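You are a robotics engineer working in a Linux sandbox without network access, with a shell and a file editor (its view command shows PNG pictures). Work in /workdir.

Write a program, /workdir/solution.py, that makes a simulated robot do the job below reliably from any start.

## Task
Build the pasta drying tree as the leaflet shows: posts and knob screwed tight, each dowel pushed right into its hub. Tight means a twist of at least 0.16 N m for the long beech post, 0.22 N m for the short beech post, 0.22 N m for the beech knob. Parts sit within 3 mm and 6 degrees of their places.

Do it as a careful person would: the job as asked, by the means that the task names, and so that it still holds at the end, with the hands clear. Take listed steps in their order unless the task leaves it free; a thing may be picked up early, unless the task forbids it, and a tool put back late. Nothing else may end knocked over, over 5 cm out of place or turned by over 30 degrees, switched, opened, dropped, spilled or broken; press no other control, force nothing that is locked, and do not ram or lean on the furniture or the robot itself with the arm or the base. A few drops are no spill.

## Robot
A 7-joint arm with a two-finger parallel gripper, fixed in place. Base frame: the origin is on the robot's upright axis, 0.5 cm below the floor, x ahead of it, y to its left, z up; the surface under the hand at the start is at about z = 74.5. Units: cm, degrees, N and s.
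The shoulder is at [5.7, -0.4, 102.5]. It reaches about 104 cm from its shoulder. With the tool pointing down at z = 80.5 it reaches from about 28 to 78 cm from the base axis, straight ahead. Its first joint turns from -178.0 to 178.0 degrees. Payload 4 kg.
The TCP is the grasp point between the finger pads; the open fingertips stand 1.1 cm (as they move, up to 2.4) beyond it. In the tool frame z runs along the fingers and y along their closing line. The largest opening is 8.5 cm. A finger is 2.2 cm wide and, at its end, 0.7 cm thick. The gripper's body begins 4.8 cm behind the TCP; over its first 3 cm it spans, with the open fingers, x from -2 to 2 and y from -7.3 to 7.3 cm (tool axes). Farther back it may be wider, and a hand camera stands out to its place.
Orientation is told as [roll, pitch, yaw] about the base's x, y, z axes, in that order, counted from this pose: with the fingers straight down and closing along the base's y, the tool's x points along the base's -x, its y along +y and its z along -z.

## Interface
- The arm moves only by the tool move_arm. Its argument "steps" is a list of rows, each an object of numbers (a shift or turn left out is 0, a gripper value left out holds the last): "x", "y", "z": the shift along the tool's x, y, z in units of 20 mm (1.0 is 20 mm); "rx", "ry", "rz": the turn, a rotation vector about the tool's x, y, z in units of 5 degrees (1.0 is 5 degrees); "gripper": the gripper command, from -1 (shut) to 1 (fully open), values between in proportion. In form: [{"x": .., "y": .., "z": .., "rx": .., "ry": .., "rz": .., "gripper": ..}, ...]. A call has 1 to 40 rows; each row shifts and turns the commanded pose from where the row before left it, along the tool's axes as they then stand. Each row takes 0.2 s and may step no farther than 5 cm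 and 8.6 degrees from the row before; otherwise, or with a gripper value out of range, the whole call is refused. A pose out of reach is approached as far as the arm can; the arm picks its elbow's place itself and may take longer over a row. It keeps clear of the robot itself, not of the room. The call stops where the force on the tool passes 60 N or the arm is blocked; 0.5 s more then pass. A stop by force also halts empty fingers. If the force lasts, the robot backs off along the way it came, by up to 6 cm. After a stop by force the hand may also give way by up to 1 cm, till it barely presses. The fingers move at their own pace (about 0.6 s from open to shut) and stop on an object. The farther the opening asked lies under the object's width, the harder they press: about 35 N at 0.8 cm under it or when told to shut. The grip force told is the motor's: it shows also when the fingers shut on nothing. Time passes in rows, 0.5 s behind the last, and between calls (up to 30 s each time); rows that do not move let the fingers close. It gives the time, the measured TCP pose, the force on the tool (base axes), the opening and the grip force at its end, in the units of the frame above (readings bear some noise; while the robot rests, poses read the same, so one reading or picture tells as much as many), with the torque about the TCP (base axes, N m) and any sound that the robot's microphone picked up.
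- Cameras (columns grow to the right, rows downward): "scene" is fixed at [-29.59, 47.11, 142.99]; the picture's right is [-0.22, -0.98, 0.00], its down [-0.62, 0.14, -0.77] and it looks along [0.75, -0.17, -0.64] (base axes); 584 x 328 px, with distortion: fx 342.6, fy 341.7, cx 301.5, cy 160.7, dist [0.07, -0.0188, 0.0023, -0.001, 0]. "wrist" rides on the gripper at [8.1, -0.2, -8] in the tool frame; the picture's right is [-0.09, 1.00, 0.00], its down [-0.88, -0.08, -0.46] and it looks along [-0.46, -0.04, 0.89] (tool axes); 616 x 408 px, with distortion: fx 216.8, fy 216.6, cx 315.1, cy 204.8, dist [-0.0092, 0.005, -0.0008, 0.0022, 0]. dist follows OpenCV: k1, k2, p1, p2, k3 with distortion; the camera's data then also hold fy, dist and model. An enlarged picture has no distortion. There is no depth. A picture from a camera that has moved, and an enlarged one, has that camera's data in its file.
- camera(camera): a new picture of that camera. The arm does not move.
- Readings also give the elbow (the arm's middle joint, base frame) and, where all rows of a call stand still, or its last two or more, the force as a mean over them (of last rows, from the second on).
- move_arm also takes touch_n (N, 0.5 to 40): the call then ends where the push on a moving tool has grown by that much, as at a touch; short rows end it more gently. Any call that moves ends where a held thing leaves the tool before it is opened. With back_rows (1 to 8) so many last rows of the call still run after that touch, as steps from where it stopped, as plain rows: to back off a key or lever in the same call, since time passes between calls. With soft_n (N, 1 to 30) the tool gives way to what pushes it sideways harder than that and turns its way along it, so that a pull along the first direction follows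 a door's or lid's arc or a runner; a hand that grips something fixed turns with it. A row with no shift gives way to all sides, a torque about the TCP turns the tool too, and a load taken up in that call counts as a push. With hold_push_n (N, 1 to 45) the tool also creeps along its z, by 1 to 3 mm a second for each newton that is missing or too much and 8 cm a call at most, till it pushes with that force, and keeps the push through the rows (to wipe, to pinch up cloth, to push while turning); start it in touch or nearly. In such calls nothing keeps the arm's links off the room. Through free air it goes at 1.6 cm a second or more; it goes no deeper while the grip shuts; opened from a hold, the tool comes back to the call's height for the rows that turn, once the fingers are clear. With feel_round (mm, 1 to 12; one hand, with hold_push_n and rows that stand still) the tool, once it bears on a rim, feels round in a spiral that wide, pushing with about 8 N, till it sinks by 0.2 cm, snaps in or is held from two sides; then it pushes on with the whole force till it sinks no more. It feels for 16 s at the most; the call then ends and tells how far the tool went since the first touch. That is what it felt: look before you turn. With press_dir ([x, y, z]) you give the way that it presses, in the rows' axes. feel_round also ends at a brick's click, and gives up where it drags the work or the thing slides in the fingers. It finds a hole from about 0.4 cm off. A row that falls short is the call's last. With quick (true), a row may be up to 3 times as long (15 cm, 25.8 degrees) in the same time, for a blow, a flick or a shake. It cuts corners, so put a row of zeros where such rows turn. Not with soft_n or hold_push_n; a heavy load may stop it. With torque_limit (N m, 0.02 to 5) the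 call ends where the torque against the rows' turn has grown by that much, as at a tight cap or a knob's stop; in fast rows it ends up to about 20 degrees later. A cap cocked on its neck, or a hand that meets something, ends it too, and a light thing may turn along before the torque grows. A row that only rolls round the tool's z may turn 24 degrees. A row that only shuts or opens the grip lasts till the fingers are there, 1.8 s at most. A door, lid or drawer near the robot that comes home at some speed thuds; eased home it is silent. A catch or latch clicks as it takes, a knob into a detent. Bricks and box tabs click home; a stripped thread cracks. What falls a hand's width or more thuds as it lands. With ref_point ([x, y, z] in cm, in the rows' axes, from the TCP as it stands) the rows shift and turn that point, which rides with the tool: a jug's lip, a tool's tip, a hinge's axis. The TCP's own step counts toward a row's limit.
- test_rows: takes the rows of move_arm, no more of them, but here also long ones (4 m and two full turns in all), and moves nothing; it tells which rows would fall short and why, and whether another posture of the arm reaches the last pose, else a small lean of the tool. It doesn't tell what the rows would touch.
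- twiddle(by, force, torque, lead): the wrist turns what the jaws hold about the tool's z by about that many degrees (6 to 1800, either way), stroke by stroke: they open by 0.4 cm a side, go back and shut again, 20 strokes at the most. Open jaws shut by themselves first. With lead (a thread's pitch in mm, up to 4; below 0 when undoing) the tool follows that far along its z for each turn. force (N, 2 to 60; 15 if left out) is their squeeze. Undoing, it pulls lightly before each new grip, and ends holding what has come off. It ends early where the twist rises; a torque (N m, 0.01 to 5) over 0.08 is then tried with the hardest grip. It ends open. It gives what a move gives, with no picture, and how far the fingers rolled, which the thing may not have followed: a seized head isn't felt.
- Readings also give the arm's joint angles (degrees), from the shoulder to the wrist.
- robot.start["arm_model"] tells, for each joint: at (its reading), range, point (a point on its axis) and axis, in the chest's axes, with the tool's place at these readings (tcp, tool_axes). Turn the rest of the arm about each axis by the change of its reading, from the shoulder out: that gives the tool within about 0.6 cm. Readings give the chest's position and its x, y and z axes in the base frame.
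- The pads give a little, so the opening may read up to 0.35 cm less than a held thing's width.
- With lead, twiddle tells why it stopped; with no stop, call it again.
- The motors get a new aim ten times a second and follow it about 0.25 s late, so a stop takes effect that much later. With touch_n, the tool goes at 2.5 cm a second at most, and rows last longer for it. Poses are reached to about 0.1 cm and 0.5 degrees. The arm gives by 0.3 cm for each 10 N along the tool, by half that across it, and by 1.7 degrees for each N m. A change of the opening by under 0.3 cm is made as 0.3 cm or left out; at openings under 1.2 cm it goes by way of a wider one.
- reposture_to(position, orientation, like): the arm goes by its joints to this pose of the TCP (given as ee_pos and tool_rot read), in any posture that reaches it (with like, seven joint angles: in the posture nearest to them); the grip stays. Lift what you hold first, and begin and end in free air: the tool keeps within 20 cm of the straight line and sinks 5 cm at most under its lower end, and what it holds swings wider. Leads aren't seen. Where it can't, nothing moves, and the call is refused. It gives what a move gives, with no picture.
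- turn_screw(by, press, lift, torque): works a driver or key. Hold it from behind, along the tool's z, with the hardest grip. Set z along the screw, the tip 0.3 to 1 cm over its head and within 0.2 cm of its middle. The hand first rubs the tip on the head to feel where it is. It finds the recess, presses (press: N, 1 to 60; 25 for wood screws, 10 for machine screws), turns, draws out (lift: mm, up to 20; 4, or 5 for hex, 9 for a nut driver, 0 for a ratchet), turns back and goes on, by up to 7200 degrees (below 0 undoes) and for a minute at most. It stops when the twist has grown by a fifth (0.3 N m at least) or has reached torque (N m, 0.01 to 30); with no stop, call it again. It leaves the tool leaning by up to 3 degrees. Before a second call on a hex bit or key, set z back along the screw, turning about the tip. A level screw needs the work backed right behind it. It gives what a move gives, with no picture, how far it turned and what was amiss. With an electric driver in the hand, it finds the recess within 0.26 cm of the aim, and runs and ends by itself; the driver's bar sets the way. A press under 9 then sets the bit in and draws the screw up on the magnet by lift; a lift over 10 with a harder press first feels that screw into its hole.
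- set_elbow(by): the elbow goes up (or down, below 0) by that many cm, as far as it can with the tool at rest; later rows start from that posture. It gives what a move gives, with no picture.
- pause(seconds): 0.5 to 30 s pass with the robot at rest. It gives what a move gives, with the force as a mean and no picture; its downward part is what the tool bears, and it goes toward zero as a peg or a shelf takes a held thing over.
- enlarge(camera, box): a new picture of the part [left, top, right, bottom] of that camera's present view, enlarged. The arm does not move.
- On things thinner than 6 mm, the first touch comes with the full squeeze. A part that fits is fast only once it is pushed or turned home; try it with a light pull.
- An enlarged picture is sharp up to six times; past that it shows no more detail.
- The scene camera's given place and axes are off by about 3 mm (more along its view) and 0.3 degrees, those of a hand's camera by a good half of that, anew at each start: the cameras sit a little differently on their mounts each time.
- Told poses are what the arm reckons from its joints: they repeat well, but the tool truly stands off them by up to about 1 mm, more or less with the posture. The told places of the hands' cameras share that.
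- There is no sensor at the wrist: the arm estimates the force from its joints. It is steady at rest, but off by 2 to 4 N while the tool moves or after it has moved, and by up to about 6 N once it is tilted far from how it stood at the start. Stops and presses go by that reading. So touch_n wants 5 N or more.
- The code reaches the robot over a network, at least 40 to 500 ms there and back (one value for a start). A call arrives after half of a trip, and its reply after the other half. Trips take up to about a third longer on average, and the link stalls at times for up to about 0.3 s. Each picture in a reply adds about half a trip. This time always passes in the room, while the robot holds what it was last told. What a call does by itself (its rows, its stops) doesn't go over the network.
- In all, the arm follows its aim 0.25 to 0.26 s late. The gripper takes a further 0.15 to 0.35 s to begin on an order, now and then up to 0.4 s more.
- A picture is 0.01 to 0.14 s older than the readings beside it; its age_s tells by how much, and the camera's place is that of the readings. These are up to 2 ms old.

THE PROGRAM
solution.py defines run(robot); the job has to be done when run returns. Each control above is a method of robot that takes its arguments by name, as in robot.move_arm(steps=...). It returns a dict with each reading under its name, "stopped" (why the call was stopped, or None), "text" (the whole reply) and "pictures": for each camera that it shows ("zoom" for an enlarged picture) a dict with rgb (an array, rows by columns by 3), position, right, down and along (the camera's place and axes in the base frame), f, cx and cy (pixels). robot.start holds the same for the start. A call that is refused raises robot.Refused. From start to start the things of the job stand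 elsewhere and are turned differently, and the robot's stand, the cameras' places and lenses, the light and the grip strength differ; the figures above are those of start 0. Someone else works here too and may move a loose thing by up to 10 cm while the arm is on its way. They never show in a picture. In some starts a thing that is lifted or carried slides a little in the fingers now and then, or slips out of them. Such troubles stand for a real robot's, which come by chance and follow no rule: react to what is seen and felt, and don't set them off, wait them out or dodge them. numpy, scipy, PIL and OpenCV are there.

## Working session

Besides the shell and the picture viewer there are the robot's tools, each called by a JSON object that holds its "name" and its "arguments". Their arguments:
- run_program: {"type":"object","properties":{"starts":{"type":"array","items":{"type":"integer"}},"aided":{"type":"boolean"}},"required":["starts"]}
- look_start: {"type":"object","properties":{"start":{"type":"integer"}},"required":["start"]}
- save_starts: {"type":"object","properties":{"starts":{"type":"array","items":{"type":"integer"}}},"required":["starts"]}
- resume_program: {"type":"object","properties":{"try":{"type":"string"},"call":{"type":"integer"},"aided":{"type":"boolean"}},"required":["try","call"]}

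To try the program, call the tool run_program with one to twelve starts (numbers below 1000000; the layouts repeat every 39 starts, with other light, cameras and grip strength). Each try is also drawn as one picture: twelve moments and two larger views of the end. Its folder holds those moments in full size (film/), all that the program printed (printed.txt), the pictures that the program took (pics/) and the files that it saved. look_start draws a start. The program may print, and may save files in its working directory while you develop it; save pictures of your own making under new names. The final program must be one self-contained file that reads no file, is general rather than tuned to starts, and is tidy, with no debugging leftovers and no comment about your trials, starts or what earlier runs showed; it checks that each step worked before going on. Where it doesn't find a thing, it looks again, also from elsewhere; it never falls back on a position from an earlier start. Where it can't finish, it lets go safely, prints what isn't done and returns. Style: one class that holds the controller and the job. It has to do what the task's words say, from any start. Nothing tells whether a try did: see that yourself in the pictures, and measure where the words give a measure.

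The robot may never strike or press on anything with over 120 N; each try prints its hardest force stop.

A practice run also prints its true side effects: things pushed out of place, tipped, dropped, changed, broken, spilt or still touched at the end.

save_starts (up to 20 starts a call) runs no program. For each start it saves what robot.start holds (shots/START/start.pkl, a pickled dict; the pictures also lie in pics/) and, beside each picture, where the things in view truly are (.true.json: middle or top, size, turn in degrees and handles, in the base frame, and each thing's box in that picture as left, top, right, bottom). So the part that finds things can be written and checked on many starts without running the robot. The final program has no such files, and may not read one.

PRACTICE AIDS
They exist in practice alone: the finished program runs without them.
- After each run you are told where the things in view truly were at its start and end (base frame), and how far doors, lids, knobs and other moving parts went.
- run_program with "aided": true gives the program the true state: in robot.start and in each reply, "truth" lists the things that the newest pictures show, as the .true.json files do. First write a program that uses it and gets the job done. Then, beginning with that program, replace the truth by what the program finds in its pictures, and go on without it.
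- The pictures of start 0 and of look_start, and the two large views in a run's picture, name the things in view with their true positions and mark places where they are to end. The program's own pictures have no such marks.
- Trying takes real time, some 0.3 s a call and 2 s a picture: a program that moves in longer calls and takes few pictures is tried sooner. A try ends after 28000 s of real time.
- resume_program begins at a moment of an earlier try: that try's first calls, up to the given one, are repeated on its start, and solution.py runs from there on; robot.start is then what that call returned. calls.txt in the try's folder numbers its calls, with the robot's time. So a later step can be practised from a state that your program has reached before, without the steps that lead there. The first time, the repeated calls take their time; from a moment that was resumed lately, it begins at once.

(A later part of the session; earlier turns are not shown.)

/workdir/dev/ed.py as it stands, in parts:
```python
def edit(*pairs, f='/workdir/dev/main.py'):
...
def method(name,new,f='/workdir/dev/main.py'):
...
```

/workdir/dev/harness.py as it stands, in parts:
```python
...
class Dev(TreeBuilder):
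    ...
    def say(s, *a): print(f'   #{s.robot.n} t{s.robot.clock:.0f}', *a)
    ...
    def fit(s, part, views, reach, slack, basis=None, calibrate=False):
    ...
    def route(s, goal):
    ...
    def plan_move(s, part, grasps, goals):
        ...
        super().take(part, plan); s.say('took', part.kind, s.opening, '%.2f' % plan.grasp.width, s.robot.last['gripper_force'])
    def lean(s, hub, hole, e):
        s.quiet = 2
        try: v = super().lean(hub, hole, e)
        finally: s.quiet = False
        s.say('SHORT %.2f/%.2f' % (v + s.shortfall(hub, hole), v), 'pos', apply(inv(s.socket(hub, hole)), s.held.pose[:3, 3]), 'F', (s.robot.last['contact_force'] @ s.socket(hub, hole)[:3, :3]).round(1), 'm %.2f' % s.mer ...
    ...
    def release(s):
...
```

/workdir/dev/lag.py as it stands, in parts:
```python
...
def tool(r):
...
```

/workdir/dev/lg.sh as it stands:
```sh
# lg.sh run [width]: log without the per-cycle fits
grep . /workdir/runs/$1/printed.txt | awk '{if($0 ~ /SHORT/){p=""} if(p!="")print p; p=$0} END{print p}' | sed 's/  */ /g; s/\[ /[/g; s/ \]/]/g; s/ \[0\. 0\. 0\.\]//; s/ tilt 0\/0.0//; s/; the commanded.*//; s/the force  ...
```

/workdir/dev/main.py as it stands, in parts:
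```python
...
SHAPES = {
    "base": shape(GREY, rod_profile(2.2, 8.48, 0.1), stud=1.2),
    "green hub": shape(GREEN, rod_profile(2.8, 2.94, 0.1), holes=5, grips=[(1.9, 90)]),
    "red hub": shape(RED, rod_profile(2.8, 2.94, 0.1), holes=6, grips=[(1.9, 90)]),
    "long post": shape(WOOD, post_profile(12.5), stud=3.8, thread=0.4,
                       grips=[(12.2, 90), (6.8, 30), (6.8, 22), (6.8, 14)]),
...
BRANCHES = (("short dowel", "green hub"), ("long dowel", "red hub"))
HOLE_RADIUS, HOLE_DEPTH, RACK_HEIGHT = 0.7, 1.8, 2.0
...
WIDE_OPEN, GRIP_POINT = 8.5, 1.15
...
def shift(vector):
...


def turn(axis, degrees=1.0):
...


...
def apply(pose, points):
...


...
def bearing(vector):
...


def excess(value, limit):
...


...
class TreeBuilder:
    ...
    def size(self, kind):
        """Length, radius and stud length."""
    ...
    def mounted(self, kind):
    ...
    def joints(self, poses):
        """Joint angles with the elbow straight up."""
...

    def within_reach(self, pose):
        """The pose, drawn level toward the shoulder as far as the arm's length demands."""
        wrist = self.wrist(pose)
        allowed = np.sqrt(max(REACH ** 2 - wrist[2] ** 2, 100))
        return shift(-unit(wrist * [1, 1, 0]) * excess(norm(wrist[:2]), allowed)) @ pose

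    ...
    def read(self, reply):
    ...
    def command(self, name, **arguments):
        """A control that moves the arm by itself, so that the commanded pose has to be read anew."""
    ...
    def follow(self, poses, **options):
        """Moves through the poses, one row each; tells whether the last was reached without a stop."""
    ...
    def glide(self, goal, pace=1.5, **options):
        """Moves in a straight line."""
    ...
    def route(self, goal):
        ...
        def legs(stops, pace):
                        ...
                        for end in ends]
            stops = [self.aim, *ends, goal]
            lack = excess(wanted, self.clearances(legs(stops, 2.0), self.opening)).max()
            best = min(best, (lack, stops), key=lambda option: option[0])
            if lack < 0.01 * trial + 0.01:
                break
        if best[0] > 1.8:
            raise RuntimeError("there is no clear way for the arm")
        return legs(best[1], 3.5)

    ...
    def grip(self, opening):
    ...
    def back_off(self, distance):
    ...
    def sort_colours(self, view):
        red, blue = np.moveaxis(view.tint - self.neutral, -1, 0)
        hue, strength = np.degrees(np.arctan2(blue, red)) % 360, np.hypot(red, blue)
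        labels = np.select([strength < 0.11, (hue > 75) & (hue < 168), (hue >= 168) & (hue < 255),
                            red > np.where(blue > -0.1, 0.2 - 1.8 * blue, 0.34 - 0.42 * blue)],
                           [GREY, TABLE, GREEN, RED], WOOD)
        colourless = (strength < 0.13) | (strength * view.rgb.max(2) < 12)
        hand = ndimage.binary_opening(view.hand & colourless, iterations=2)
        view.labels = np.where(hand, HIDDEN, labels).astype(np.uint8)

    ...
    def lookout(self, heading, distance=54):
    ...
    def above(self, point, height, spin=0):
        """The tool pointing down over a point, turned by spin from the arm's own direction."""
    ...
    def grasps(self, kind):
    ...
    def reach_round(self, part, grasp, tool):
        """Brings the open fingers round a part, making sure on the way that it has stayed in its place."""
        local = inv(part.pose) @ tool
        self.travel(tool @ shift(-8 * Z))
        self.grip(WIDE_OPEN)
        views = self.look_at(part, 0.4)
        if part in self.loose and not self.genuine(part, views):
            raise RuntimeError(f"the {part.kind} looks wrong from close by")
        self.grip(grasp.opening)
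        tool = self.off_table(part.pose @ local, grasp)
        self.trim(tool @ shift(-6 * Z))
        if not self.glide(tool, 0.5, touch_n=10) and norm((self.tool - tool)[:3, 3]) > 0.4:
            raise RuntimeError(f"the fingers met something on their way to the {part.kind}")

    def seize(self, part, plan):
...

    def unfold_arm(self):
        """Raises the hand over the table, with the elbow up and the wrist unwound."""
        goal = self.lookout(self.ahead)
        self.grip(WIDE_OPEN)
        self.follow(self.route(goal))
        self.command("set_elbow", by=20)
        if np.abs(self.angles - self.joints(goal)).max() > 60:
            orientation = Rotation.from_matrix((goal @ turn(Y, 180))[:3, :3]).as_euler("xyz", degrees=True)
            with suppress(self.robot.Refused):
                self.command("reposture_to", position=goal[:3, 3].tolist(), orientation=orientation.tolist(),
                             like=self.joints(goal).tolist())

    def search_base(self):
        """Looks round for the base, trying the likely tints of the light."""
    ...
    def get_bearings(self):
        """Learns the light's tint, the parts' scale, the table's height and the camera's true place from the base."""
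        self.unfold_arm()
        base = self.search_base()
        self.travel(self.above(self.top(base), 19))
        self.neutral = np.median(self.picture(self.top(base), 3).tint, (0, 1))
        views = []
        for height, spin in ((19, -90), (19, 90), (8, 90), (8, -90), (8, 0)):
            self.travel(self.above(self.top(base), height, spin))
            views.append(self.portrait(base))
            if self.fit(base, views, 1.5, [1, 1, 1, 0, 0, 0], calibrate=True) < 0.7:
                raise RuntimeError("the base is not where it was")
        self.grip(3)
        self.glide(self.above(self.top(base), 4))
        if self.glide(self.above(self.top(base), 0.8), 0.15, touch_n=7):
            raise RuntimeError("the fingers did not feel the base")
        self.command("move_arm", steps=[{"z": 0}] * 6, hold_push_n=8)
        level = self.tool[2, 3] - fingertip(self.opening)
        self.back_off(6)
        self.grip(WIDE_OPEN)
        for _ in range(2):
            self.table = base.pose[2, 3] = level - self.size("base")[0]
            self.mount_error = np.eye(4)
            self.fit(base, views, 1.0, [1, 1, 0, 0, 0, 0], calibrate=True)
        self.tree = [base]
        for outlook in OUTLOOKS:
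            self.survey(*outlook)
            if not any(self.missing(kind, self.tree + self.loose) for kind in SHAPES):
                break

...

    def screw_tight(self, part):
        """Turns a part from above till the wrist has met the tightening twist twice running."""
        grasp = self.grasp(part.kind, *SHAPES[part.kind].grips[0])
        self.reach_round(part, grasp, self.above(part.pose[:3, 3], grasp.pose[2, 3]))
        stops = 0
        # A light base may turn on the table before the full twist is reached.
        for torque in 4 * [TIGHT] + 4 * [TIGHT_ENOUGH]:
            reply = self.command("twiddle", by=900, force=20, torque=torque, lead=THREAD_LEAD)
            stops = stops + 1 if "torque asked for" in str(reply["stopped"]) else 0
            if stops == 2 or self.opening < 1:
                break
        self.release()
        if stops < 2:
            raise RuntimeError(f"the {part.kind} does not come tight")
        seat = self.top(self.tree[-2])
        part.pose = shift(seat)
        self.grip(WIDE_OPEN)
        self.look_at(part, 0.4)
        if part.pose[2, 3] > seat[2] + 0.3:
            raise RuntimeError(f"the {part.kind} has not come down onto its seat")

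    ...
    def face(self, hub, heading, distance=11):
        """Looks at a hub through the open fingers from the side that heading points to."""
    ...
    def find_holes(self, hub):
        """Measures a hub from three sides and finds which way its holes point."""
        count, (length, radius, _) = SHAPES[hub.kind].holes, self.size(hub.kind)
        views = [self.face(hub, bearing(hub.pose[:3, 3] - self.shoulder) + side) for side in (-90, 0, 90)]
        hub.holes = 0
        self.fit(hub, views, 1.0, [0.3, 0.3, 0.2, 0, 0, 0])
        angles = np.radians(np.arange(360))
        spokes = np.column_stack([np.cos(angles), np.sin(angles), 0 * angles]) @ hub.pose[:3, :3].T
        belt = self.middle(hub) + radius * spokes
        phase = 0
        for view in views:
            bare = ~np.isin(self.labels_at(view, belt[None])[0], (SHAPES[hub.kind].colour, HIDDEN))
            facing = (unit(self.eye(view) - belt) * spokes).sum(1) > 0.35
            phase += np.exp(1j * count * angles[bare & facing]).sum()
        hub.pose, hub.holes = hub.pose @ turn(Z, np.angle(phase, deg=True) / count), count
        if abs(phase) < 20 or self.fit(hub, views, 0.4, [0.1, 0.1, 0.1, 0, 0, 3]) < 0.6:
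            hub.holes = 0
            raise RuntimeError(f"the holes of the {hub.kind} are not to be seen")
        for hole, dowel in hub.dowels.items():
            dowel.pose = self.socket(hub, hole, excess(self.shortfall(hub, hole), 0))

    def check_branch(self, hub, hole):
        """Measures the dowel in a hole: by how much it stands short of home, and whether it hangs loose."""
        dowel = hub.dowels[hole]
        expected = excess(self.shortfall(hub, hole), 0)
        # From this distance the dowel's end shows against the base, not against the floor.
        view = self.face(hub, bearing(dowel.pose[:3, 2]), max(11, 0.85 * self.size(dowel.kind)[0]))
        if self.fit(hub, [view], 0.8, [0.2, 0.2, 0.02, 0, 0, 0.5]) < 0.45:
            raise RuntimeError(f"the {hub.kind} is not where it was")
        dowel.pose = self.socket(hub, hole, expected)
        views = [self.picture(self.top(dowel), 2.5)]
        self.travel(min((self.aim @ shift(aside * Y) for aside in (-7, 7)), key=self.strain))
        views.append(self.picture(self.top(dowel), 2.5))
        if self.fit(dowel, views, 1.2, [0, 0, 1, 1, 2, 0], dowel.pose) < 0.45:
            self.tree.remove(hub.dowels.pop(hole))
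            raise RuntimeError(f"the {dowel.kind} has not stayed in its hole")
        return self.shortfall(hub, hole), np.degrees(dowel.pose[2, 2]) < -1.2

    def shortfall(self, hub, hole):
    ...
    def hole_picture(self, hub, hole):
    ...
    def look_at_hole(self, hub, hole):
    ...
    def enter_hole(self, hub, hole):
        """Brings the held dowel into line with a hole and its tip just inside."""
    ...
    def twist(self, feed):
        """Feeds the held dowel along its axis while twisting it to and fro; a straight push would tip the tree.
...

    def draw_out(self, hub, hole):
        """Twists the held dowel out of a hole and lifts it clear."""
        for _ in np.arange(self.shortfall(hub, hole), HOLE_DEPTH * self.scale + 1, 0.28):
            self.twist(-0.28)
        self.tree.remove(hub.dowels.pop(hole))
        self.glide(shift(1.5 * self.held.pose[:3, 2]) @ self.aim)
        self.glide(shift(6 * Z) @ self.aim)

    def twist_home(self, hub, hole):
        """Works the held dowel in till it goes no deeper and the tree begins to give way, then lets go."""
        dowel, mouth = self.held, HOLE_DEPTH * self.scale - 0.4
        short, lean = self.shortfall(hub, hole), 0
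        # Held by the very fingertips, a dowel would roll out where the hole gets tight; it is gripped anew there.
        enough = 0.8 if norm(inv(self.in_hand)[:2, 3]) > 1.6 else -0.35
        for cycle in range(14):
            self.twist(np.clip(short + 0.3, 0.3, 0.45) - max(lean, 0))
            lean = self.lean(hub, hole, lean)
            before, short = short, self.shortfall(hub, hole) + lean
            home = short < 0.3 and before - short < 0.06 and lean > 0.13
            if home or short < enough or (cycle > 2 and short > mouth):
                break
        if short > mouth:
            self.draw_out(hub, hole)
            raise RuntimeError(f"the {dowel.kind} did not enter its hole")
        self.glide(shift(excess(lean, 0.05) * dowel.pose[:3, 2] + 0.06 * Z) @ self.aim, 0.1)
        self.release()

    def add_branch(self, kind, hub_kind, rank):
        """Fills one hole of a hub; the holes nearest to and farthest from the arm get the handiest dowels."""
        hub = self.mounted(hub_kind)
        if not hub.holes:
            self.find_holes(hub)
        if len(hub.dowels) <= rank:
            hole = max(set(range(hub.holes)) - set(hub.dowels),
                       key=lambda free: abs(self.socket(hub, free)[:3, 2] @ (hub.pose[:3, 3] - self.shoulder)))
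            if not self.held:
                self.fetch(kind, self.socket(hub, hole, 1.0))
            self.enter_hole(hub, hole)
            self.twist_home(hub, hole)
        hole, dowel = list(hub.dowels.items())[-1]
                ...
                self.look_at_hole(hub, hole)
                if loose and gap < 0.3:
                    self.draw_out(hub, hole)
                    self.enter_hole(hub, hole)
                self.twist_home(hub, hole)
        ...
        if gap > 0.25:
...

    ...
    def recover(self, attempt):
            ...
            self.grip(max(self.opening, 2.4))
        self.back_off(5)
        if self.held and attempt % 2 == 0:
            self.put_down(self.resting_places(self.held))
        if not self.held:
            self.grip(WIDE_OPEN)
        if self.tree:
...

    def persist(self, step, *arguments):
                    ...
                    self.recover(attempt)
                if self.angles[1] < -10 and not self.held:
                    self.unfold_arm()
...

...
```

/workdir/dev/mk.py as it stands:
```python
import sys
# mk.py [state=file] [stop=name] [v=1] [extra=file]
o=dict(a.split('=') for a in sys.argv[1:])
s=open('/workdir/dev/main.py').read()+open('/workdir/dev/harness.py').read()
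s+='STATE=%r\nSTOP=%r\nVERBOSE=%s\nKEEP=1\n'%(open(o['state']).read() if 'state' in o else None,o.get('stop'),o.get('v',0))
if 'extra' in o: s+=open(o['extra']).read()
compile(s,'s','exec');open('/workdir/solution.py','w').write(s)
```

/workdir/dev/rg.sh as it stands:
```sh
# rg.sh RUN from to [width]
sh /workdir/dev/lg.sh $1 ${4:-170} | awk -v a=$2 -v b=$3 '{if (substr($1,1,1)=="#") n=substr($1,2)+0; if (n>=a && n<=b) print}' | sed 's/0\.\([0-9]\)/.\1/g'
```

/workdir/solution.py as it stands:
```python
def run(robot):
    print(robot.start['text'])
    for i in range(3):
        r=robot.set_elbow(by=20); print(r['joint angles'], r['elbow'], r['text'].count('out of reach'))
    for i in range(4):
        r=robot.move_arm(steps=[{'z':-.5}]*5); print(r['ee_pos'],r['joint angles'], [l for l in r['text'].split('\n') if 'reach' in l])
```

```bash
cd /workdir/dev && cat ed.py && cat > e20.py <<'E'
from ed import *
edit('''        red, blue = np.moveaxis(view.tint - self.neutral, -1, 0)
''','''        red, blue = np.moveaxis(view.tint - self.neutral, -1, 0)
        # In a highlight on wood the red channel is clipped, which would make it look green.
        red = np.where(view.rgb[..., 0] > 243, np.maximum(red, excess(0, blue)), red)
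''')
edit('return legs(best[1], 3.5)','return legs(best[1], 2.5)')
method('unfold_arm','''    def unfold_arm(self):
        """Raises the hand over the table, with the elbow up and the wrist unwound."""
        goal = shift(4 * Z) @ self.lookout(self.ahead)
        for stop in (self.within_reach(shift((goal - self.aim)[2, 3] * Z) @ self.aim), goal):
            self.follow(self.route(stop))
        self.command("set_elbow", by=20)
        clear = not self.tree or self.tool[2, 3] > goal[2, 3] - 5
        if clear and np.abs(self.angles - self.joints(goal)).max() > 60:
            orientation = Rotation.from_matrix((goal @ turn(Y, 180))[:3, :3]).as_euler("xyz", degrees=True)
            with suppress(self.robot.Refused):
                self.command("reposture_to", position=goal[:3, 3].tolist(), orientation=orientation.tolist(),
                             like=self.joints(goal).tolist())
''')
edit('''        self.unfold_arm()
        base = self.search_base()
''','''        self.grip(WIDE_OPEN)
        self.unfold_arm()
        base = self.search_base()
''')
edit('''    def within_reach(self, pose):
''','''    def wound_up(self):
        """Whether the shoulder has swung round to its far side, where its first joint soon runs out."""
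        return self.angles[1] < -10 or abs(self.angles[0] - self.joints(self.tool)[0]) > 110

    def within_reach(self, pose):
''')
edit('''        self.back_off(5)
        if self.held and attempt % 2 == 0:
''','''        self.back_off(5)
        if self.wound_up():
            self.unfold_arm()
        if self.held and attempt % 2 == 0:
''')
edit('if self.angles[1] < -10 and not self.held:','if self.wound_up():')
method('lean','''    def lean(self, hub, hole, expected, push=1):
        """How far a hole has gone back because the dowel's push (or pull, at -1) tilts the tree on the base's edge."""
        upright, socket = hub.pose, self.socket(hub, hole)
        arm = socket[:3, 3] - self.tree[0].pose[:3, 3] + push * self.size("base")[1] * socket[:3, 2]
        hinge, view = shift(-arm) @ socket, self.hole_picture(hub, hole)
        hub.pose = hinge @ turn(Y, np.degrees(expected / arm[2])) @ inv(hinge) @ upright
        self.fit(hub, [view], 0.6, [0, 0.1, 0, 0, 0.7, 0], hinge)
        moved, hub.pose = self.socket(hub, hole), upright
        return -apply(inv(socket), moved[:3, 3])[2]
''')
method('draw_out','''    def draw_out(self, hub, hole):
        """Twists the held dowel out of a hole and lifts it clear; tells whether it did, or the tree came along."""
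        lean = 0
        for _ in np.arange(self.shortfall(hub, hole), HOLE_DEPTH * self.scale + 1, 0.28):
            self.twist(-0.28)
            lean = self.lean(hub, hole, lean, push=-1)
            if lean < -0.45:
                self.glide(shift(lean * self.held.pose[:3, 2]) @ self.aim, 0.1)
                return False
        self.tree.remove(hub.dowels.pop(hole))
        self.glide(shift(1.5 * self.held.pose[:3, 2]) @ self.aim)
        self.glide(shift(6 * Z) @ self.aim)
        return True
''')
edit('''        if short > mouth:
            self.draw_out(hub, hole)
            raise''','''        if short > mouth and self.draw_out(hub, hole):
            raise''')
edit('''                if loose and gap < 0.3:
                    self.draw_out(hub, hole)
                    self.enter_hole''','''                if loose and gap < 0.3 and self.draw_out(hub, hole):
                    self.enter_hole''')
edit('''    def check_branch(self, hub, hole):
''','''    def turn_tree(self, hub):
        """Turns the tree by its knob, the tightening way, if a hole points at the arm, where the wrist runs out."""
        knob, pitch = self.mounted("knob"), 360 / hub.holes
        angle = (bearing(hub.pose[:3, 0]) - bearing(self.shoulder - hub.pose[:3, 3]) - pitch / 2) % pitch
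        if abs(angle - pitch / 2) > 18:
            return
        self.reach_over(knob)
        self.grip(0)
        rise, axis = shift(0.3 * Z), shift(knob.pose[:3, 3])
        swing = axis @ turn(Z, -angle) @ inv(axis)
        # The slight rise takes most of the weight off the table.
        for move in (rise, swing, inv(rise)):
            self.glide(move @ self.aim, 0.1)
        self.release()
        for part in self.tree:
            part.pose = swing @ part.pose
        self.find_holes(hub)

    def check_branch(self, hub, hole):
''')
edit('''    def screw_tight(self, part):
        """Turns a part from above till the wrist has met the tightening twist twice running."""
        grasp = self.grasp(part.kind, *SHAPES[part.kind].grips[0])
        self.reach_round(part, grasp, self.above(part.pose[:3, 3], grasp.pose[2, 3]))
''','''    def reach_over(self, part):
        grasp = self.grasps(part.kind)[0]
        self.reach_round(part, grasp, self.above(part.pose[:3, 3], grasp.pose[2, 3]))

    def screw_tight(self, part):
        """Turns a part from above till the wrist has met the tightening twist twice running."""
        self.reach_over(part)
''')
edit('''            self.find_holes(hub)
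        if len(hub.dowels) <= rank:''','''            self.find_holes(hub)
            if not self.held:
                self.turn_tree(hub)
        if len(hub.dowels) <= rank:''')
edit('''        views = [self.face(hub, bearing(hub.pose[:3, 3] - self.shoulder) + side) for side in (-90, 0, 90)]
        hub.holes = 0
''','''        hub.holes = 0
        views = [self.face(hub, bearing(hub.pose[:3, 3] - self.shoulder) + side) for side in (-90, 0, 90)]
''')
E
python e20.py && python - <<'E'
s=open('/workdir/dev/harness.py').read()
s=s.replace("def lean(s, hub, hole, e):","def lean(s, hub, hole, e, push=1):").replace("super().lean(hub, hole, e)","super().lean(hub, hole, e, push)")
open('/workdir/dev/harness.py','w').write(s)
E
cat > x2.py <<'E'
def custom(b):
    b.read(b.robot.start); b.aim=b.tool
    g=b.glide
    def gl(*a,**k):
        r=g(*a,**k); L=b.robot.last; b.say('glide',r,L['ee_pos'],L['tool_rot'],L['contact_force'],L['moment'],L['gripper_width'],[(t['centre'],t['yaw'],t['tilt']) for t in b.robot.truth if 'base' in t['name']]); return r
    b.glide=gl
    hub=b.mounted('green hub'); b.find_holes(hub); b.turn_tree(hub)
    del b.glide
    for kind,hk in BRANCHES:
        b.add_branch(kind,hk,0)
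        hub=b.mounted(hk); hole,dowel=list(hub.dowels.items())[-1]
        print('== forced draw')
        b.seize(dowel, b.plan_move(dowel, b.grasps(kind), [dowel.pose])); b.look_at_hole(hub,hole)
        r=b.draw_out(hub,hole); print('drawn',r)
        if r: b.enter_hole(hub,hole)
        b.twist_home(hub,hole); print(b.check_branch(hub,hole))
Dev.state=lambda s:b''
E
cd .. && ls runs/044_start829/state_stack_knob* && python dev/mk.py v=1 state=$(ls runs/044_start829/state_stack_knob*) extra=dev/x2.py
```

```text
def edit(*pairs, f='/workdir/dev/main.py'):
    s=open(f).read()
    for a,b in zip(pairs[::2],pairs[1::2]):
        assert s.count(a)==1,(s.count(a),a)
        s=s.replace(a,b)
    compile(s,f,'exec');open(f,'w').write(s)
def method(name,new,f='/workdir/dev/main.py'):
    import re
    s=open(f).read();a=s.index('    def %s('%name);m=re.search(r'\n\n(    def |    @|    # ---|\ndef )',s[a:])
    s=s[:a]+new.strip('\n')+s[a+m.start():] if new else s[:a]+s[a+m.start()+2:]
    compile(s,f,'exec');open(f,'w').write(s)
runs/044_start829/state_stack_knob_192.b64
```

{"name": "resume_program", "arguments": {"try": "044_start829", "call": 192, "aided": true}}

```text
start 829: the program ran to its end; ended at 1345 s after 260 calls; force stops 0; side effects: the hand isn't clear of tree long dowel; picture: runs/046_start829/film.png
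truly, at the start (base frame, cm): marble base middle [47.8, 25.3, 75.7], turned -70.0 degrees; green hub middle [31.8, 16.9, 75.4], turned -140.0 degrees; short dowel middle [33.6, 62.6, 76.0], turned -23.0 degrees; short dowel middle [36.6, 61.3, 76.0], turned -23.0 degrees; short dowel middle [39.4, 60.2, 76.0], turned -23.0 degrees; short dowel middle [42.6, 58.9, 76.0], turned -23.0 degrees; short dowel middle [45.6, 57.6, 76.0], turned -23.0 degrees; red hub middle [33.6, 39.5, 75.4], turned 76.0 degrees; long dowel middle [63.6, 4.8, 76.0], turned -57.0 degrees; long dowel middle [65.2, 2.2, 76.0], turned -57.0 degrees; long dowel middle [67.1, -0.6, 76.0], turned -57.0 degrees; long dowel middle [68.9, -3.3, 76.0], turned -57.0 degrees; long dowel middle [70.7, -6.0, 76.0], turned -57.0 degrees; long dowel middle [72.5, -8.7, 76.0], turned -57.0 degrees; long beech post middle [60.8, 19.2, 75.8], turned -114.0 degrees; short beech post middle [53.0, 52.0, 75.8], turned -142.0 degrees
truly, at the end (base frame, cm): marble base middle [45.2, 25.3, 75.7], turned -116.0 degrees; green hub middle [45.3, 25.3, 90.3], turned 174.0 degrees; short dowel middle [33.6, 62.6, 76.0], turned -23.0 degrees; short dowel middle [36.6, 61.3, 76.0], turned -23.0 degrees; short dowel middle [39.4, 60.2, 76.0], turned -23.0 degrees; short dowel middle [42.6, 58.9, 76.0], turned -23.0 degrees; short dowel middle [51.3, 28.7, 90.1], turned 123.0 degrees; red hub middle [45.2, 25.3, 100.7], turned 4.0 degrees; long dowel middle [55.3, 26.2, 100.6], turned -85.0 degrees; long dowel middle [65.2, 2.2, 76.0], turned -57.0 degrees; long dowel middle [67.1, -0.6, 76.0], turned -57.0 degrees; long dowel middle [68.9, -3.3, 76.0], turned -57.0 degrees; long dowel middle [70.7, -6.0, 76.0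], turned -57.0 degrees; long dowel middle [72.5, -8.7, 76.0], turned -57.0 degrees; long beech post middle [45.2, 25.3, 84.5], turned 151.0 degrees; short beech post middle [45.2, 25.3, 97.4], turned -89.0 degrees
```

```bash
cd /workdir && sh dev/rg.sh 046_start829 0 900 190 | grep -v "fit .* dowel\|trim off" | cut -c1-170
```

```text
 #193 t845 at [5.9 16.1 95.8] off [.06 .03 -.01] [.1 -.1 -0.] q [33 29 27 87 -20 70 -58] [16 28 0 86 -6 67 -70]
 #195 t852 at [54. 31.3 95.7] off [-.09 .05 .08] [-.1 -.1 .3] q [37 45 9 56 -6 86 4] [33 45 0 56 0 85 0]
 #198 t862 at [38.9 34.6 95.8] off [-0. .02 -.05] [-.3 -.2 -0.] q [46 28 -7 86 10 68 67] [50 28 0 86 7 67 70]
 #199 t862 fit green hub .87 d [-.02 -0. -.03] ERR [-.15 -.11 -.05]
 #199 t862 fit green hub .88 d [-0. -0. -.01] [0. 0. -.3] ERR [-.15 -.12 -.06] yaw .2
 #200 t868 at [44.9 25.4 113.] off [.06 -.01 .02] [.1 -.3 -.2] q [40 21 11 65 -4 94 4] [33 21 0 65 0 94 0]
 #201 t868 fit knob .90 d [-.02 -.01 .05] 
 #203 t872 glide True [44.91, 25.34, 111.1] [.1, .2, -147.0] [.5, -1.8, 1.7] [.2, .07, .09] 6.45 [([44.9, 25.5, 75.7], -74.0, 0)]
 #204 t875 glide True [44.92, 25.33, 105.09] [.1, .1, -147.0] [1.4, -1.5, 1.4] [.07, .1, .13] 6.45 [([44.9, 25.5, 75.7], -74.0, 0)]
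 #206 t879 glide True [44.89, 25.39, 105.14] [.0, .2, -147.0] [1.4, -.9, -7.2] [.1, .08, .09] 4.11 [([44.9, 25.5, 75.7], -74.0, 0)]
 #207 t881 glide True [44.93, 25.37, 105.09] [-.1, -.1, 171.9] [.1, .1, -12.5] [.09, .05, -.02] 4.16 [([44.9, 25.5, 75.7], -104.0, 0)]
 #208 t884 glide True [44.93, 25.4, 105.09] [.0, .0, 171.9] [.1, -.5, -.7] [-.05, .07, -.04] 4.16 [([44.9, 25.5, 75.7], -104.0, 0)]
 #210 t888 glide True [44.89, 25.37, 112.12] [.0, .0, 171.9] [.7, -1.5, -.5] [.23, .03, .04] 6.16 [([44.9, 25.5, 75.7], -104.0, 0)]
 #211 t892 at [5.8 16.1 95.8] off [.04 .05 -.02] [.2 .1 .1] q [34 30 29 87 -20 70 -58] [16 28 0 87 -6 67 -71]
 #214 t901 at [54.1 31.4 95.7] off [.06 .1 .01] [-.1 .1 .3] q [37 45 10 56 -7 86 4] [33 45 0 56 0 85 0]
 #217 t910 at [38.8 34.6 95.9] off [0. .03 -.13] [-.2 .1 -0.] q [47 28 -5 86 9 68 69] [50 28 0 86 6 67 71]
 #218 t910 fit green hub .82 d [.01 -.01 .01] ERR [-.15 -.11 -.05]
 #218 t910 fit green hub .85 d [0. 0. -.01] [0. 0. .1] ERR [-.15 -.11 -.06] yaw -.3
 #218 t910 plan short dowel [45.6 57.4 76.1] ('cost .48', 0, [52, 60, 0, 60, -9, 52, -160])
 #219 t919 at [45.2 54.5 85.4] off [.02 .01 -.02] [-.1 -0. -.1] q [67 57 41 61 -45 68 -141] [51 53 0 60 -9 60 -160]
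 #226 t930 took short dowel 1.21 1.20 3.1
 #228 t943 at [54.6 33.3 93.3] off [.05 .01 .01] [.1 .1 -.1] q [58 54 36 51 -8 88 8] [44 52 0 50 19 90 -6]
 #232 t946 fit green hub .91 d [.1 .05 -.01] [0. 0. -0.] ERR [-.05 -.06 -.07] yaw -.3
 #241 t963 SHORT .51/.01 pos [-.05 .01 .5] F [-2.2 1.6 5.8] m .84 true .55
 #246 t971 at [53.2 32.7 95.7] off [-.03 .09 .03] [-.3 -.3 -0.] q [39 45 9 55 -5 86 10] [35 45 0 55 1 86 6]
 #248 t973 fit green hub .77 d [-.1 -.03 .01] [0. 0. .1] ERR [-.15 -.1 -.06] yaw -.2
 #250 t975 at [48.5 37.9 95.7] off [0. .02 -.03] [.3 .1 0.] q [45 44 8 57 -5 85 4] [42 44 0 57 0 85 0]
 #251 t975 GAP .58 true .55 pitch .4
 #251 t975 plan short dowel [5.4 3.4 9.3] ('cost .01', 0, [35, 46, 0, 62, 1, 82, 6])
 #252 t978 at [52.4 32.2 99.3] off [-.01 .01 -.03] [-0. .2 -0.] q [38 46 8 48 -4 96 10] [35 46 0 48 1 96 7]
 #267 t1003 SHORT .01/.29 pos [.17 .05 -.28] F [1.8 1. 6.1] m .84 true .06
 #271 t1011 at [53. 32.7 95.6] off [.01 .06 .09] [0. -.3 .1] q [38 45 7 56 -4 86 9] [35 45 0 56 1 86 7]
 #273 t1013 fit green hub .78 d [.02 .04 .01] [0. 0. .1] ERR [-.15 -.07 -.06] yaw -.2
 #275 t1015 at [48.3 38. 95.7] off [-.04 -.07 -.01] [-.1 -.2 0.] q [44 44 6 57 -4 85 3] [42 44 0 57 0 85 0]
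 #276 t1015 GAP .07 true .05 pitch -1.6
 #276 t1015 plan short dowel [50. 3.1 9.1] ('cost .00', 0, [35, 47, 0, 60, 1, 84, 6])
 #277 t1017 at [52.2 32.1 99.] off [-0. -.01 .02] [-.2 .3 -.1] q [38 47 6 46 -3 98 9] [36 47 0 46 1 98 7]
 #304 t1068 SHORT 3.21/.03 pos [.43 .05 3.18] F [-.7 .8 .6] m .92 true 3.16
 #307 t1073 at [54.9 33.6 93.6] off [.32 .21 -.54] [.4 -.3 -.2] q [50 53 16 48 7 90 0] [44 53 0 48 19 91 -6]
 #311 t1076 fit green hub .82 d [.1 .01 -.01] [0. 0. .1] ERR [-.08 -.03 -.07] yaw -1.1
 #324 t1101 SHORT -.01/.25 pos [.14 .16 -.26] F [-.1 -.6 6.7] m .87 true .06
 #328 t1108 at [53.2 32.8 95.7] off [.09 .07 -.02] [.1 -.2 0.] q [38 45 7 55 -4 86 10] [35 45 0 55 1 86 7]
 #330 t1110 fit green hub .73 d [.06 -.1 .01] [0. 0. -.1] ERR [-.12 -.13 -.06] yaw -.1
 #332 t1114 at [48.5 38. 95.6] off [.02 .05 .1] [-0. -.2 0.] q [44 44 6 57 -4 85 3] [42 45 0 56 0 85 0]
 #333 t1114 GAP .03 true .07 pitch -2.0
== forced draw
 #333 t1114 plan short dowel [5.3 29.8 90.] ('cost .01', 0, [35, 48, 0, 60, 1, 85, 5])
 #334 t1119 at [52.6 31.8 99.] off [-.07 0. -.03] [-.1 -0. .1] q [37 48 7 44 -4 100 8] [35 48 0 44 1 100 5]
 #361 t1169 SHORT 3.41/.17 pos [.29 .09 3.25] F [-.6 1.7 -.7] m .96 true 3.25
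drawn True
 #364 t1176 at [55. 33.4 93.2] off [.31 .09 -.34] [.2 .1 -.1] q [49 52 14 50 9 88 0] [44 52 0 49 19 90 -6]
 #368 t1178 fit green hub .85 d [.14 .05 -.01] ERR [-0. -.1 -.07] yaw -.1
 #381 t1203 SHORT -.07/.19 pos [.2 .03 -.26] F [.1 -.8 4.9] m .87 true .12
 #385 t1211 at [53.2 32.9 95.9] off [-.04 -.04 -.19] [-.4 .3 -.1] q [38 45 7 56 -3 85 10] [35 45 0 56 1 85 7]
 #387 t1212 fit green hub .74 d [-.05 -.04 .01] [0. 0. -.2] ERR [-.15 -.14 -.07] yaw .7
 #389 t1220 at [48.4 37.9 95.8] off [-.08 .01 .02] [.3 .2 -.2] q [45 44 6 58 -4 84 4] [42 44 0 58 0 84 1]
 #390 t1220 GAP .05 true -.01 pitch -1.4
(np.float64(.046292211658325755), np.True_)
 #391 t1229 at [5.8 16.2 106.2] off [-.03 0. 0.] [-.2 -0. .1] q [29 25 21 73 -14 86 -65] [16 24 0 72 -6 85 -72]
 #393 t1236 at [54.1 31.4 106.2] off [0. -0. .01] [.1 .1 -.2] q [36 44 8 38 -6 104 3] [33 44 0 37 0 104 0]
 #395 t1244 at [38.8 34.6 106.2] off [.03 -.08 -.03] [-0. -0. -.2] q [47 24 -6 73 8 85 71] [50 24 0 73 6 85 72]
 #396 t1244 fit red hub .81 d [.19 .02 -.05] [0. 0. -0.] ERR [-.06 -.1 -.06]
 #396 t1244 fit red hub .83 d [-0. -0. -.01] [0. 0. -.7] ERR [-.06 -.1 -.07] yaw -.2
 #397 t1248 at [44.8 25.4 113.1] off [-.06 -.01 -.06] [-.2 .1 .2] q [41 21 12 65 -4 94 4] [33 21 0 65 0 94 0]
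 #398 t1248 fit knob .95 d [.22 -0. .02] [0. 0. -0.] 
 #408 t1270 at [51.3 16.1 106.1] off [.08 -0. .06] [-.2 -.2 .2] q [35 26 32 73 -19 88 -61] [16 25 0 72 -6 85 -72]
 #411 t1278 at [54.5 31.3 106.2] off [.01 .03 -.03] [-0. .1 -.1] q [38 45 16 36 -11 105 5] [33 45 0 36 0 105 0]
 #413 t1285 at [39.3 34.6 106.] off [.04 .02 .09] [-.3 .1 .3] q [53 25 5 73 4 84 74] [50 25 0 73 6 84 72]
 #414 t1285 fit red hub .80 d [-.1 -.13 .01] ERR [-.04 -.07 -.06]
 #414 t1285 fit red hub .82 d [-0. 0. -.01] [0. 0. -.2] ERR [-.05 -.07 -.07] yaw -.3
 #414 t1285 plan long dowel [63.4 4.7 76.1] ('cost .29', 0, [11, 52, 0, 78, 15, 52, 13])
 #415 t1294 at [62.3 5.9 85.6] off [-.07 .03 -.05] [-.4 -.1 -.1] q [26 48 26 75 -8 62 30] [12 46 0 75 13 62 14]
 #422 t1305 took long dowel 1.21 1.20 29.6
 #423 t1308 at [57.7 24.6 103.3] off [-.04 -.07 .03] [-.2 -.2 -.1] q [32 43 27 48 -24 98 -8] [22 42 0 47 -6 95 -17]
 #430 t1312 fit red hub .86 d [.01 .01 -0.] [0. 0. -0.] ERR [-.04 -.06 -.07] yaw -.3
 #437 t1324 SHORT .67/.02 pos [-.09 .03 .66] F [-0. -.4 3.7] m .75 true .75
 #441 t1331 at [59. 26.5 106.] off [-.08 -.06 .17] [.2 -.2 -.3] q [31 49 24 30 -20 109 -14] [25 49 0 29 -2 108 -21]
 #443 t1332 fit red hub .87 d [.08 -.03 .01] [0. 0. -0.] ERR [.05 -.08 -.06] yaw .7
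 #445 t1335 at [59.7 19.5 106.] off [.05 .01 -0.] [.1 -0. -.1] q [28 45 28 40 -20 105 -5] [19 44 0 39 -2 103 -14]
 #446 t1335 GAP .71 true .75 pitch -1.3
 #446 t1335 plan long dowel [55.3 26.1 10.4] ('cost .01', 0, [27, 40, 0, 54, -3, 92, -22])
 #447 t1337 at [55.2 26. 109.5] off [-.05 .03 .04] [-.2 .1 -.2] q [34 43 27 35 -20 111 -14] [27 43 0 35 -3 109 -22]
CRASH Traceback (most recent call last):
 File "solution.py", line 1489, in run
 try: (globals().get('custom') or Dev.build)(b)
 ~~~~~~~~~~~~~~~~~~~~~~~~~~~~~~~~~~~~~~^^^
 File "solution.py", line 1508, in custom
 b.add_branch(kind,hk,0)
 ~~~~~~~~~~~~^^^^^^^^^^^
 File "solution.py", line 1311, in add_branch
 self.seize(dowel, self.plan_move(dowel, self.grasps(kind), [dowel.pose]))
 ~~~~~~~~~~^^^^^^^^^^^^^^^^^^^^^^^^^^^^^^^^^^^^^^^^^^^^^^^^^^^^^^^^^^^^^^^
 File "solution.py", line 893, in seize
 self.look_at(part, .1)
 ~~~~~~~~~~~~^^^^^^^^^^^
 File "solution.py", line 791, in look_at
 raise RuntimeError(f"the {part.kind} is not where it was")
RuntimeError: the long dowel is not where it was
END calls 452 t 1345 real 557 mount [-.03 .14 -.07] [-.07 -.03 -.01] [.03 -.05]
```

```bash
cd /workdir && grep -a "SHORT\|fit .* dowel" runs/046_start829/printed.txt | sed 's/0\.\([0-9]\)/.\1/g; s/  */ /g' | awk '{n=substr($1,2)+0; if ((n>=232 && n<=333 && (/SHORT/ || n==251 || n==276 || n==333)) || n>=446) print}' | cut -c1-130; python dev/ov.py 0.6 046_start829 446 449 452
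```

```text
 #237 t954 SHORT 1.23/-.00 pos [-.05 -.01 1.23] F [-2.3 -.3 3.6] m .88 true 1.33
 #239 t959 SHORT .92/.02 pos [-.01 .03 .9 ] F [-1.1 -.4 6.8] m .85 true .97
 #241 t963 SHORT .51/.01 pos [-.05 .01 .5 ] F [-2.2 1.6 5.8] m .84 true .55
 #251 t975 fit short dowel .93 d [-0. -0. .12] [0. .4 0. ] ERR [-.08 -.12 -.02] tilt 90/89.6
 #261 t991 SHORT .42/.03 pos [.09 .03 .39] F [.3 .9 6. ] m .85 true .40
 #263 t995 SHORT .09/.07 pos [.09 .03 .02] F [.3 .8 5.1] m .82 true .19
 #265 t999 SHORT .03/.29 pos [ .19 0. -.26] F [2. .7 6.1] m .83 true .12
 #267 t1003 SHORT .01/.29 pos [ .17 .05 -.28] F [1.8 1. 6.1] m .84 true .06
 #276 t1015 fit short dowel .91 d [-0. 0. .07] [ .1 -1.6 0. ] ERR [-.07 -.12 -.12] tilt 92/91.6
 #286 t1030 SHORT .56/.20 pos [.12 .03 .36] F [.5 .9 .7] m .86 true .40
 #288 t1034 SHORT .87/.23 pos [.12 .04 .64] F [-.4 2.2 .6] m .91 true .69
 #290 t1038 SHORT 1.15/.14 pos [.15 .04 1. ] F [.2 1.5 .8] m .91 true 1.04
 #292 t1043 SHORT 1.47/.11 pos [.19 .04 1.36] F [ .1 .9 -0. ] m .88 true 1.39
 #294 t1047 SHORT 1.65/.03 pos [.23 .04 1.62] F [-.3 1. .6] m .86 true 1.68
 #296 t1051 SHORT 1.87/-.05 pos [.31 .05 1.92] F [ .3 1.3 -.8] m .74 true 1.96
 #298 t1055 SHORT 2.35/.12 pos [.35 .1 2.24] F [ .1 2. -1.2] m .91 true 2.31
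 #300 t1059 SHORT 2.45/-.08 pos [.33 .07 2.53] F [.5 1.9 .7] m .91 true 2.52
 #302 t1063 SHORT 2.93/.07 pos [.38 .04 2.85] F [-.6 -.3 -0. ] m .94 true 2.88
 #304 t1068 SHORT 3.21/.03 pos [.43 .05 3.18] F [-.7 .8 .6] m .92 true 3.16
 #316 t1085 SHORT 1.06/.01 pos [.01 .02 1.05] F [-1.9 -1.4 .5] m .87 true 1.11
 #318 t1089 SHORT .58/-.01 pos [-.01 -0. .59] F [-.7 -2.3 1.4] m .86 true .69
 #320 t1093 SHORT .13/.02 pos [ .01 -0. .11] F [ .4 -1.5 2. ] m .87 true .19
 #322 t1097 SHORT -.00/.02 pos [ 0. .08 -.02] F [-1.9 -1.8 5.1] m .88 true .06
 #324 t1101 SHORT -.01/.25 pos [ .14 .16 -.26] F [-.1 -.6 6.7] m .87 true .06
 #333 t1114 fit short dowel .93 d [-0. 0. .03] [-1.9 -2. -0. ] ERR [-.14 -.16 -.06] tilt 92/92.0
 #446 t1335 fit long dowel .96 d [-0. -0. .01] [ .2 -1.3 -0. ] ERR [ 0. -.14 -.15] tilt 89/91.3
 #448 t1337 fit long dowel .63 d [-0. -.03 .01] [-0. 0. .1] ERR [-0. -.15 -.15] tilt 89/91.3
 #448 t1337 fit long dowel .61 d [-.04 -.05 .02] [-0. -0. .1] ERR [-.03 -.18 -1.33] tilt 89/91.3
 #448 t1337 fit long dowel .68 d [-.36 .04 .05] [-0. .2 .1] ERR [ .85 -.07 -.13] tilt 89/91.5
 #448 t1337 fit long dowel .58 d [ .13 -.12 .01] [-0. 0. .1] ERR [-1.06 -.24 -.15] tilt 89/91.3
 #448 t1337 fit long dowel .21 d [ .24 -1.34 .01] [0. 0. 9.9] ERR [ .01 1.12 -.15] tilt 89/91.3
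 #448 t1337 fit long dowel .63 d [-.01 1.17 .01] [0. 0. .1] ERR [-0. -.15 -.15] tilt 89/91.3
 #452 t1345 fit long dowel .50 d [-0. .04 0. ] [-0. 0. 0.] ERR [ .84 -.03 -.13] tilt 89/91.5
 #452 t1345 fit long dowel .48 d [-.01 .04 .01] [-0. 0. 0.] ERR [ .83 -.04 -.42] tilt 89/91.5
 #452 t1345 fit long dowel .48 d [-.05 .06 .01] [-0. .1 -0. ] ERR [ 1.09 -.01 -.12] tilt 89/91.6
 #452 t1345 fit long dowel .50 d [-0. .01 0. ] [-0. 0. 0.] ERR [ .54 -.06 -.13] tilt 89/91.5
 #452 t1345 fit long dowel .50 d [ .01 -.26 0. ] [-0. 0. .1] ERR [ .85 -.03 -.13] tilt 89/91.5
 #452 t1345 fit long dowel .50 d [-.01 .34 0. ] [-0. 0. 0.] ERR [ .84 -.04 -.13] tilt 89/91.5
```

View /workdir/view/a.png

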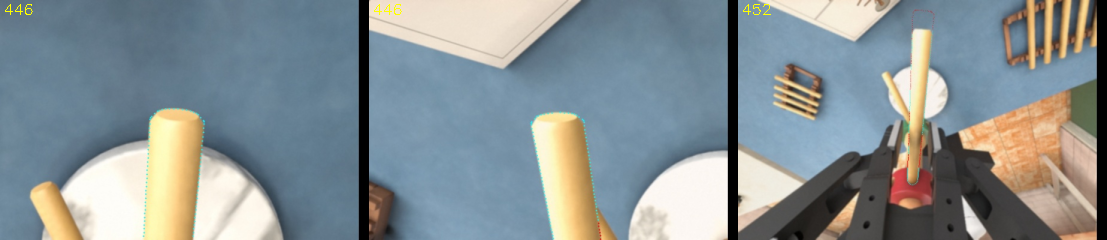

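```bash
cd /workdir
cat > dev/t21.py <<'E'
import re,glob,sys
tot=0
for r in sorted(sum((glob.glob('/workdir/runs/%s_*'%a) for a in sys.argv[1:]),[])):
    t=open(r+'/printed.txt').read()
    for blk in t.split('== ')[1:]:
        if not blk.startswith('add_branch'): continue
        tot+=1;out=[];bad=False
        for l in blk.split('\n'):
            m=re.search(r'SHORT (\S+)/(\S+) pos \[(.*?)\] F \[(.*?)\]',l)
            if m: out.append('%d:%.0f'%(float(m[1])*10,float(m[4].split()[2])))
            m=re.search(r'GAP (\S+).*pitch (\S+)',l)
            if m:
                out.append('<G%s p%s t%s>'%(m[1],m[2],tilt)); bad|=float(m[2])<-1.2 and float(m[1])<.3
            m=re.search(r'tilt (\d+)/',l)
            if m: tilt=m[1]
        if bad: print(r.split('/')[-1],blk.split()[0][11:].replace('dowel',''),' '.join(out))
print(tot)
E
python dev/t21.py 034 037 039 044 | cut -c1-420
```

```text
034_start22 short_greenhub_2 11:2 5:-0 1:1 0:8 0:9 <G0.07 p-1.5 t88> 11:0 6:1 1:1 0:6 0:9 <G0.01 p1.0 t91>
034_start31 short_greenhub_3 9:-1 3:1 0:2 0:5 <G0.04 p-1.8 t88> 11:5 8:5 5:4 1:4 0:6 0:6 <G-0.02 p0.4 t90>
037_start19 long_redhub_3 8:-0 3:-0 0:2 0:3 <G0.10 p-2.0 t88> 9:-0 3:-0 0:2 0:4 <G-0.01 p-2.0 t88>
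037_start6 short_greenhub_2 9:0 4:-0 0:2 0:9 0:7 <G0.06 p-2.0 t88> 12:6 8:7 5:6 2:5 0:7 0:8 <G0.06 p1.2 t91>
037_start8 long_redhub_2 9:0 4:-0 0:0 0:4 <G0.06 p-1.9 t88> 9:-1 5:-1 1:0 0:5 <G0.05 p0.0 t90>
039_start62 long_redhub_3 8:0 3:-2 0:1 0:2 <G0.06 p-1.8 t88> 9:-0 4:-1 0:2 0:4 <G0.18 p-1.8 t88> 10:2 6:2 2:2 0:3 0:3 <G0.03 p0.1 t90>
039_start74 long_redhub_0 10:2 5:1 0:3 0:6 <G0.03 p-1.9 t88> 12:7 8:5 5:6 0:6 0:7 <G0.03 p-1.0 t89>
039_start76 short_greenhub_1 11:4 7:4 4:4 0:4 0:5 0:6 <G0.01 p-1.6 t88> 11:6 8:3 4:7 1:5 0:6 0:7 <G-0.03 p0.6 t91>
044_start725 short_greenhub_4 8:0 3:1 0:4 0:7 0:8 <G0.02 p-1.7 t88> 11:6 8:6 5:6 1:6 0:7 0:7 <G-0.01 p0.4 t91>
044_start725 long_redhub_4 10:3 6:3 3:3 0:4 0:4 <G-0.12 p-1.8 t90> 9:4 6:1 <G1.15 p-1.8 t88> 9:4 7:4 4:5 1:2 0:4 0:2 0:3 <G-0.12 p-1.5 t91> 12:4 11:4 12:3 13:4
329
```

```bash
cd /workdir && cat dev/x1.py; ls -d runs/029* runs/03[0-3]*; for r in runs/029* runs/03[0-3]*; do echo "-- $r"; grep . $r/printed.txt | grep -v "fit \|trim\|plan\| at \|SHORT" | cut -c1-150 | head -16; done
```

```text
def custom(b):
    b.read(b.robot.start); b.aim = b.tool
    def show(tag):
        c = [(x, y * (b.opening / 2 + k), fingertip(b.opening)) for y in (-1, 1) for k in (0, .7) for x in (-1.1, 1.1)]
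        print(tag, b.tool[:3, 3], b.robot.last['contact_force'], b.opening, apply(b.tool, np.array(c))[:, 2] - b.table)
    show('0')
    for k in range(3):
        b.follow([shift(.1 * Z) @ b.aim] * 3); show('up')
    for k in range(8):
        b.follow([shift(-.1 * Z) @ b.aim] * 3); show('down')
    b.glide(shift(5 * Z) @ b.aim)
runs/029_start5
runs/030_start5
runs/031_start5
runs/032_start5
runs/033_start5
-- runs/029_start5
STEPS 0.05:-0.00:-3.1 0.21:0.08:-3.8 0.43:0.06:-4.1
STEPS 0.28:0.05:-4.1 0.04:0.06:-4.4 0.02:0.06:-2.1
   #686 t1740 GAP 0.09 true 0.06
STEPS 0.15:0.14:-2.4 0.54:0.58:-1.6 0.76:0.81:-0.7 0.99:1.03:-0.9
STEPS 0.78:0.81:0.3 0.53:0.58:-0.5 0.33:0.36:-0.7 0.16:0.22:1.5 0.01:0.14:5.9
   #722 t1787 GAP 0.17 true 0.09
STEPS 0.23:0.37:-1.6 0.51:0.59:-2.0 0.73:0.91:0.0 0.98:1.13:-1.3
STEPS 1.15:1.26:-1.0 0.85:0.94:-0.3 0.66:0.81:-0.5 0.33:0.36:-1.2 0.13:0.23:-1.5
STEPS 1.26:1.39:5.0 0.98:1.26:3.8 0.82:1.35:5.3 0.53:1.26:6.3 0.29:1.21:7.0
   #806 t1921 GAP -0.12 true 0.09
   #815 t1943 took long dowel 1.13 1.15 36.8
STEPS 1.33:1.44:1.5 1.11:1.44:3.1 0.89:1.40:3.1 0.62:1.49:3.9 0.37:1.40:4.0
   #856 t2005 GAP -0.02 true 0.01
END calls 856 t 2005 real 585 mount [ 0.21  0.01 -0.12] [ 0.06  0.03 -0.01] [ 0.   -0.04]
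-- runs/030_start5
TEST slow 1.05:1.08 0.69:0.77
TEST roll+ 1.37:1.67 0.75:1.72
TEST roll- 1.25:1.56 0.71:1.67
TEST up 1.18:0.33 0.79:0.02
TEST left 1.36:0.43 0.79:0.33
TEST right 1.26:0.74 0.81:0.65
TEST pitch 1.31:0.84 0.75:0.78
TEST yaw+ 1.56:0.14 0.97:0.18
TEST yaw- 1.58:0.45 0.87:0.36
   #769 t1977 move_arm [ 42.95  -9.78 119.08] F [ 0.  1. -1.] q [130  -4 145  77   2  92 -24] ['heard: thud', 'stopped in row 13: the held thing left 
CRASH Traceback (most recent call last):
  File "solution.py", line 1368, in run
    try: (globals().get('custom') or Dev.build)(b)
         ~~~~~~~~~~~~~~~~~~~~~~~~~~~~~~~~~~~~~~^^^
  File "solution.py", line 1403, in custom
    out(h4); b.travel(b.lookout(b.ahead)); b.enter_hole(hub, h4); test('far', h4); out(h4)
-- runs/031_start5
   #659 t1715 reposture_to [ 59.66  -5.73 115.05] F [ 0. -1.  0.] q [-6 15  1 75 -1 68  1] []
   #659 t1715 q [-5.5 14.6  1.2 74.6 -0.7 68.2  0.8]
TEST up 0.65:0.72
TEST left 0.93:1.68
TEST right 0.94:1.53
TEST pitch 0.72:0.59
TEST far 0.80:1.31
TEST d4 in free 0.79:1.40
TEST d4 back in h4 0.76:1.31
TEST flipped 0.93:1.31
TEST d2 in h4 0.77:1.36
TEST d4 in h2 0.80:1.31
END calls 862 t 2187 real 980 mount [ 0.21  0.01 -0.12] [ 0.06  0.03 -0.01] [ 0.   -0.04]
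-- runs/032_start5
   #659 t1715 reposture_to [ 59.68  -5.74 115.07] F [-0. -0. -0.] q [-5 15  2 74 -1 68  1] []
TEST retreat 2 [0. 0. 1.] 1.35 0.81 LOOSE
TEST retreat 3.5 [0. 0. 1.] 1.35 1.39 tight
TEST retreat 0 [0. 0. 1.] 1.35 1.35 tight
TEST pitch 2 1.26 1.26 tight
TEST yaw 2 1.17 1.22 tight
TEST pitch 4 1.04 1.04 tight
TEST yaw 4 0.95 0.81 tight
TEST pitch 6 0.72 0.77 tight
TEST yaw 6 0.68 0.68 tight
TEST x 0.2 0.72 0.72 tight
TEST y 0.2 0.72 0.68 tight
TEST x 0.4 0.63 0.59 tight
TEST y 0.4 0.72 0.59 tight
TEST twist 0.46 0.36 tight
END calls 759 t 1871 real 421 mount [ 0.21  0.01 -0.12] [ 0.06  0.03 -0.01] [ 0.   -0.04]
-- runs/033_start5
   #659 t1715 reposture_to [ 59.71  -5.7  115.06] F [-1. -0.  0.] q [-6 15  0 74  0 68  0] []
TEST as is 0.91 LOOSE
TEST lifted 1.31 tight
TEST (-12, 14, 24) fix 0 1.76 tight
TEST (-4, 12, 10) fix 0 1.4 tight
TEST (-4, -12, 12) fix 0 1.4 tight
TEST (-8, 0, 22) fix 0 1.31 tight
TEST (0, 16, 6) fix 0 1.7 tight
TEST (0, -16, 6) fix 0 1.7 tight
TEST (-12, 14, 24) fix 0 1.75 tight
END calls 772 t 1947 real 396 mount [ 0.21  0.01 -0.12] [ 0.06  0.03 -0.01] [ 0.   -0.04]
```

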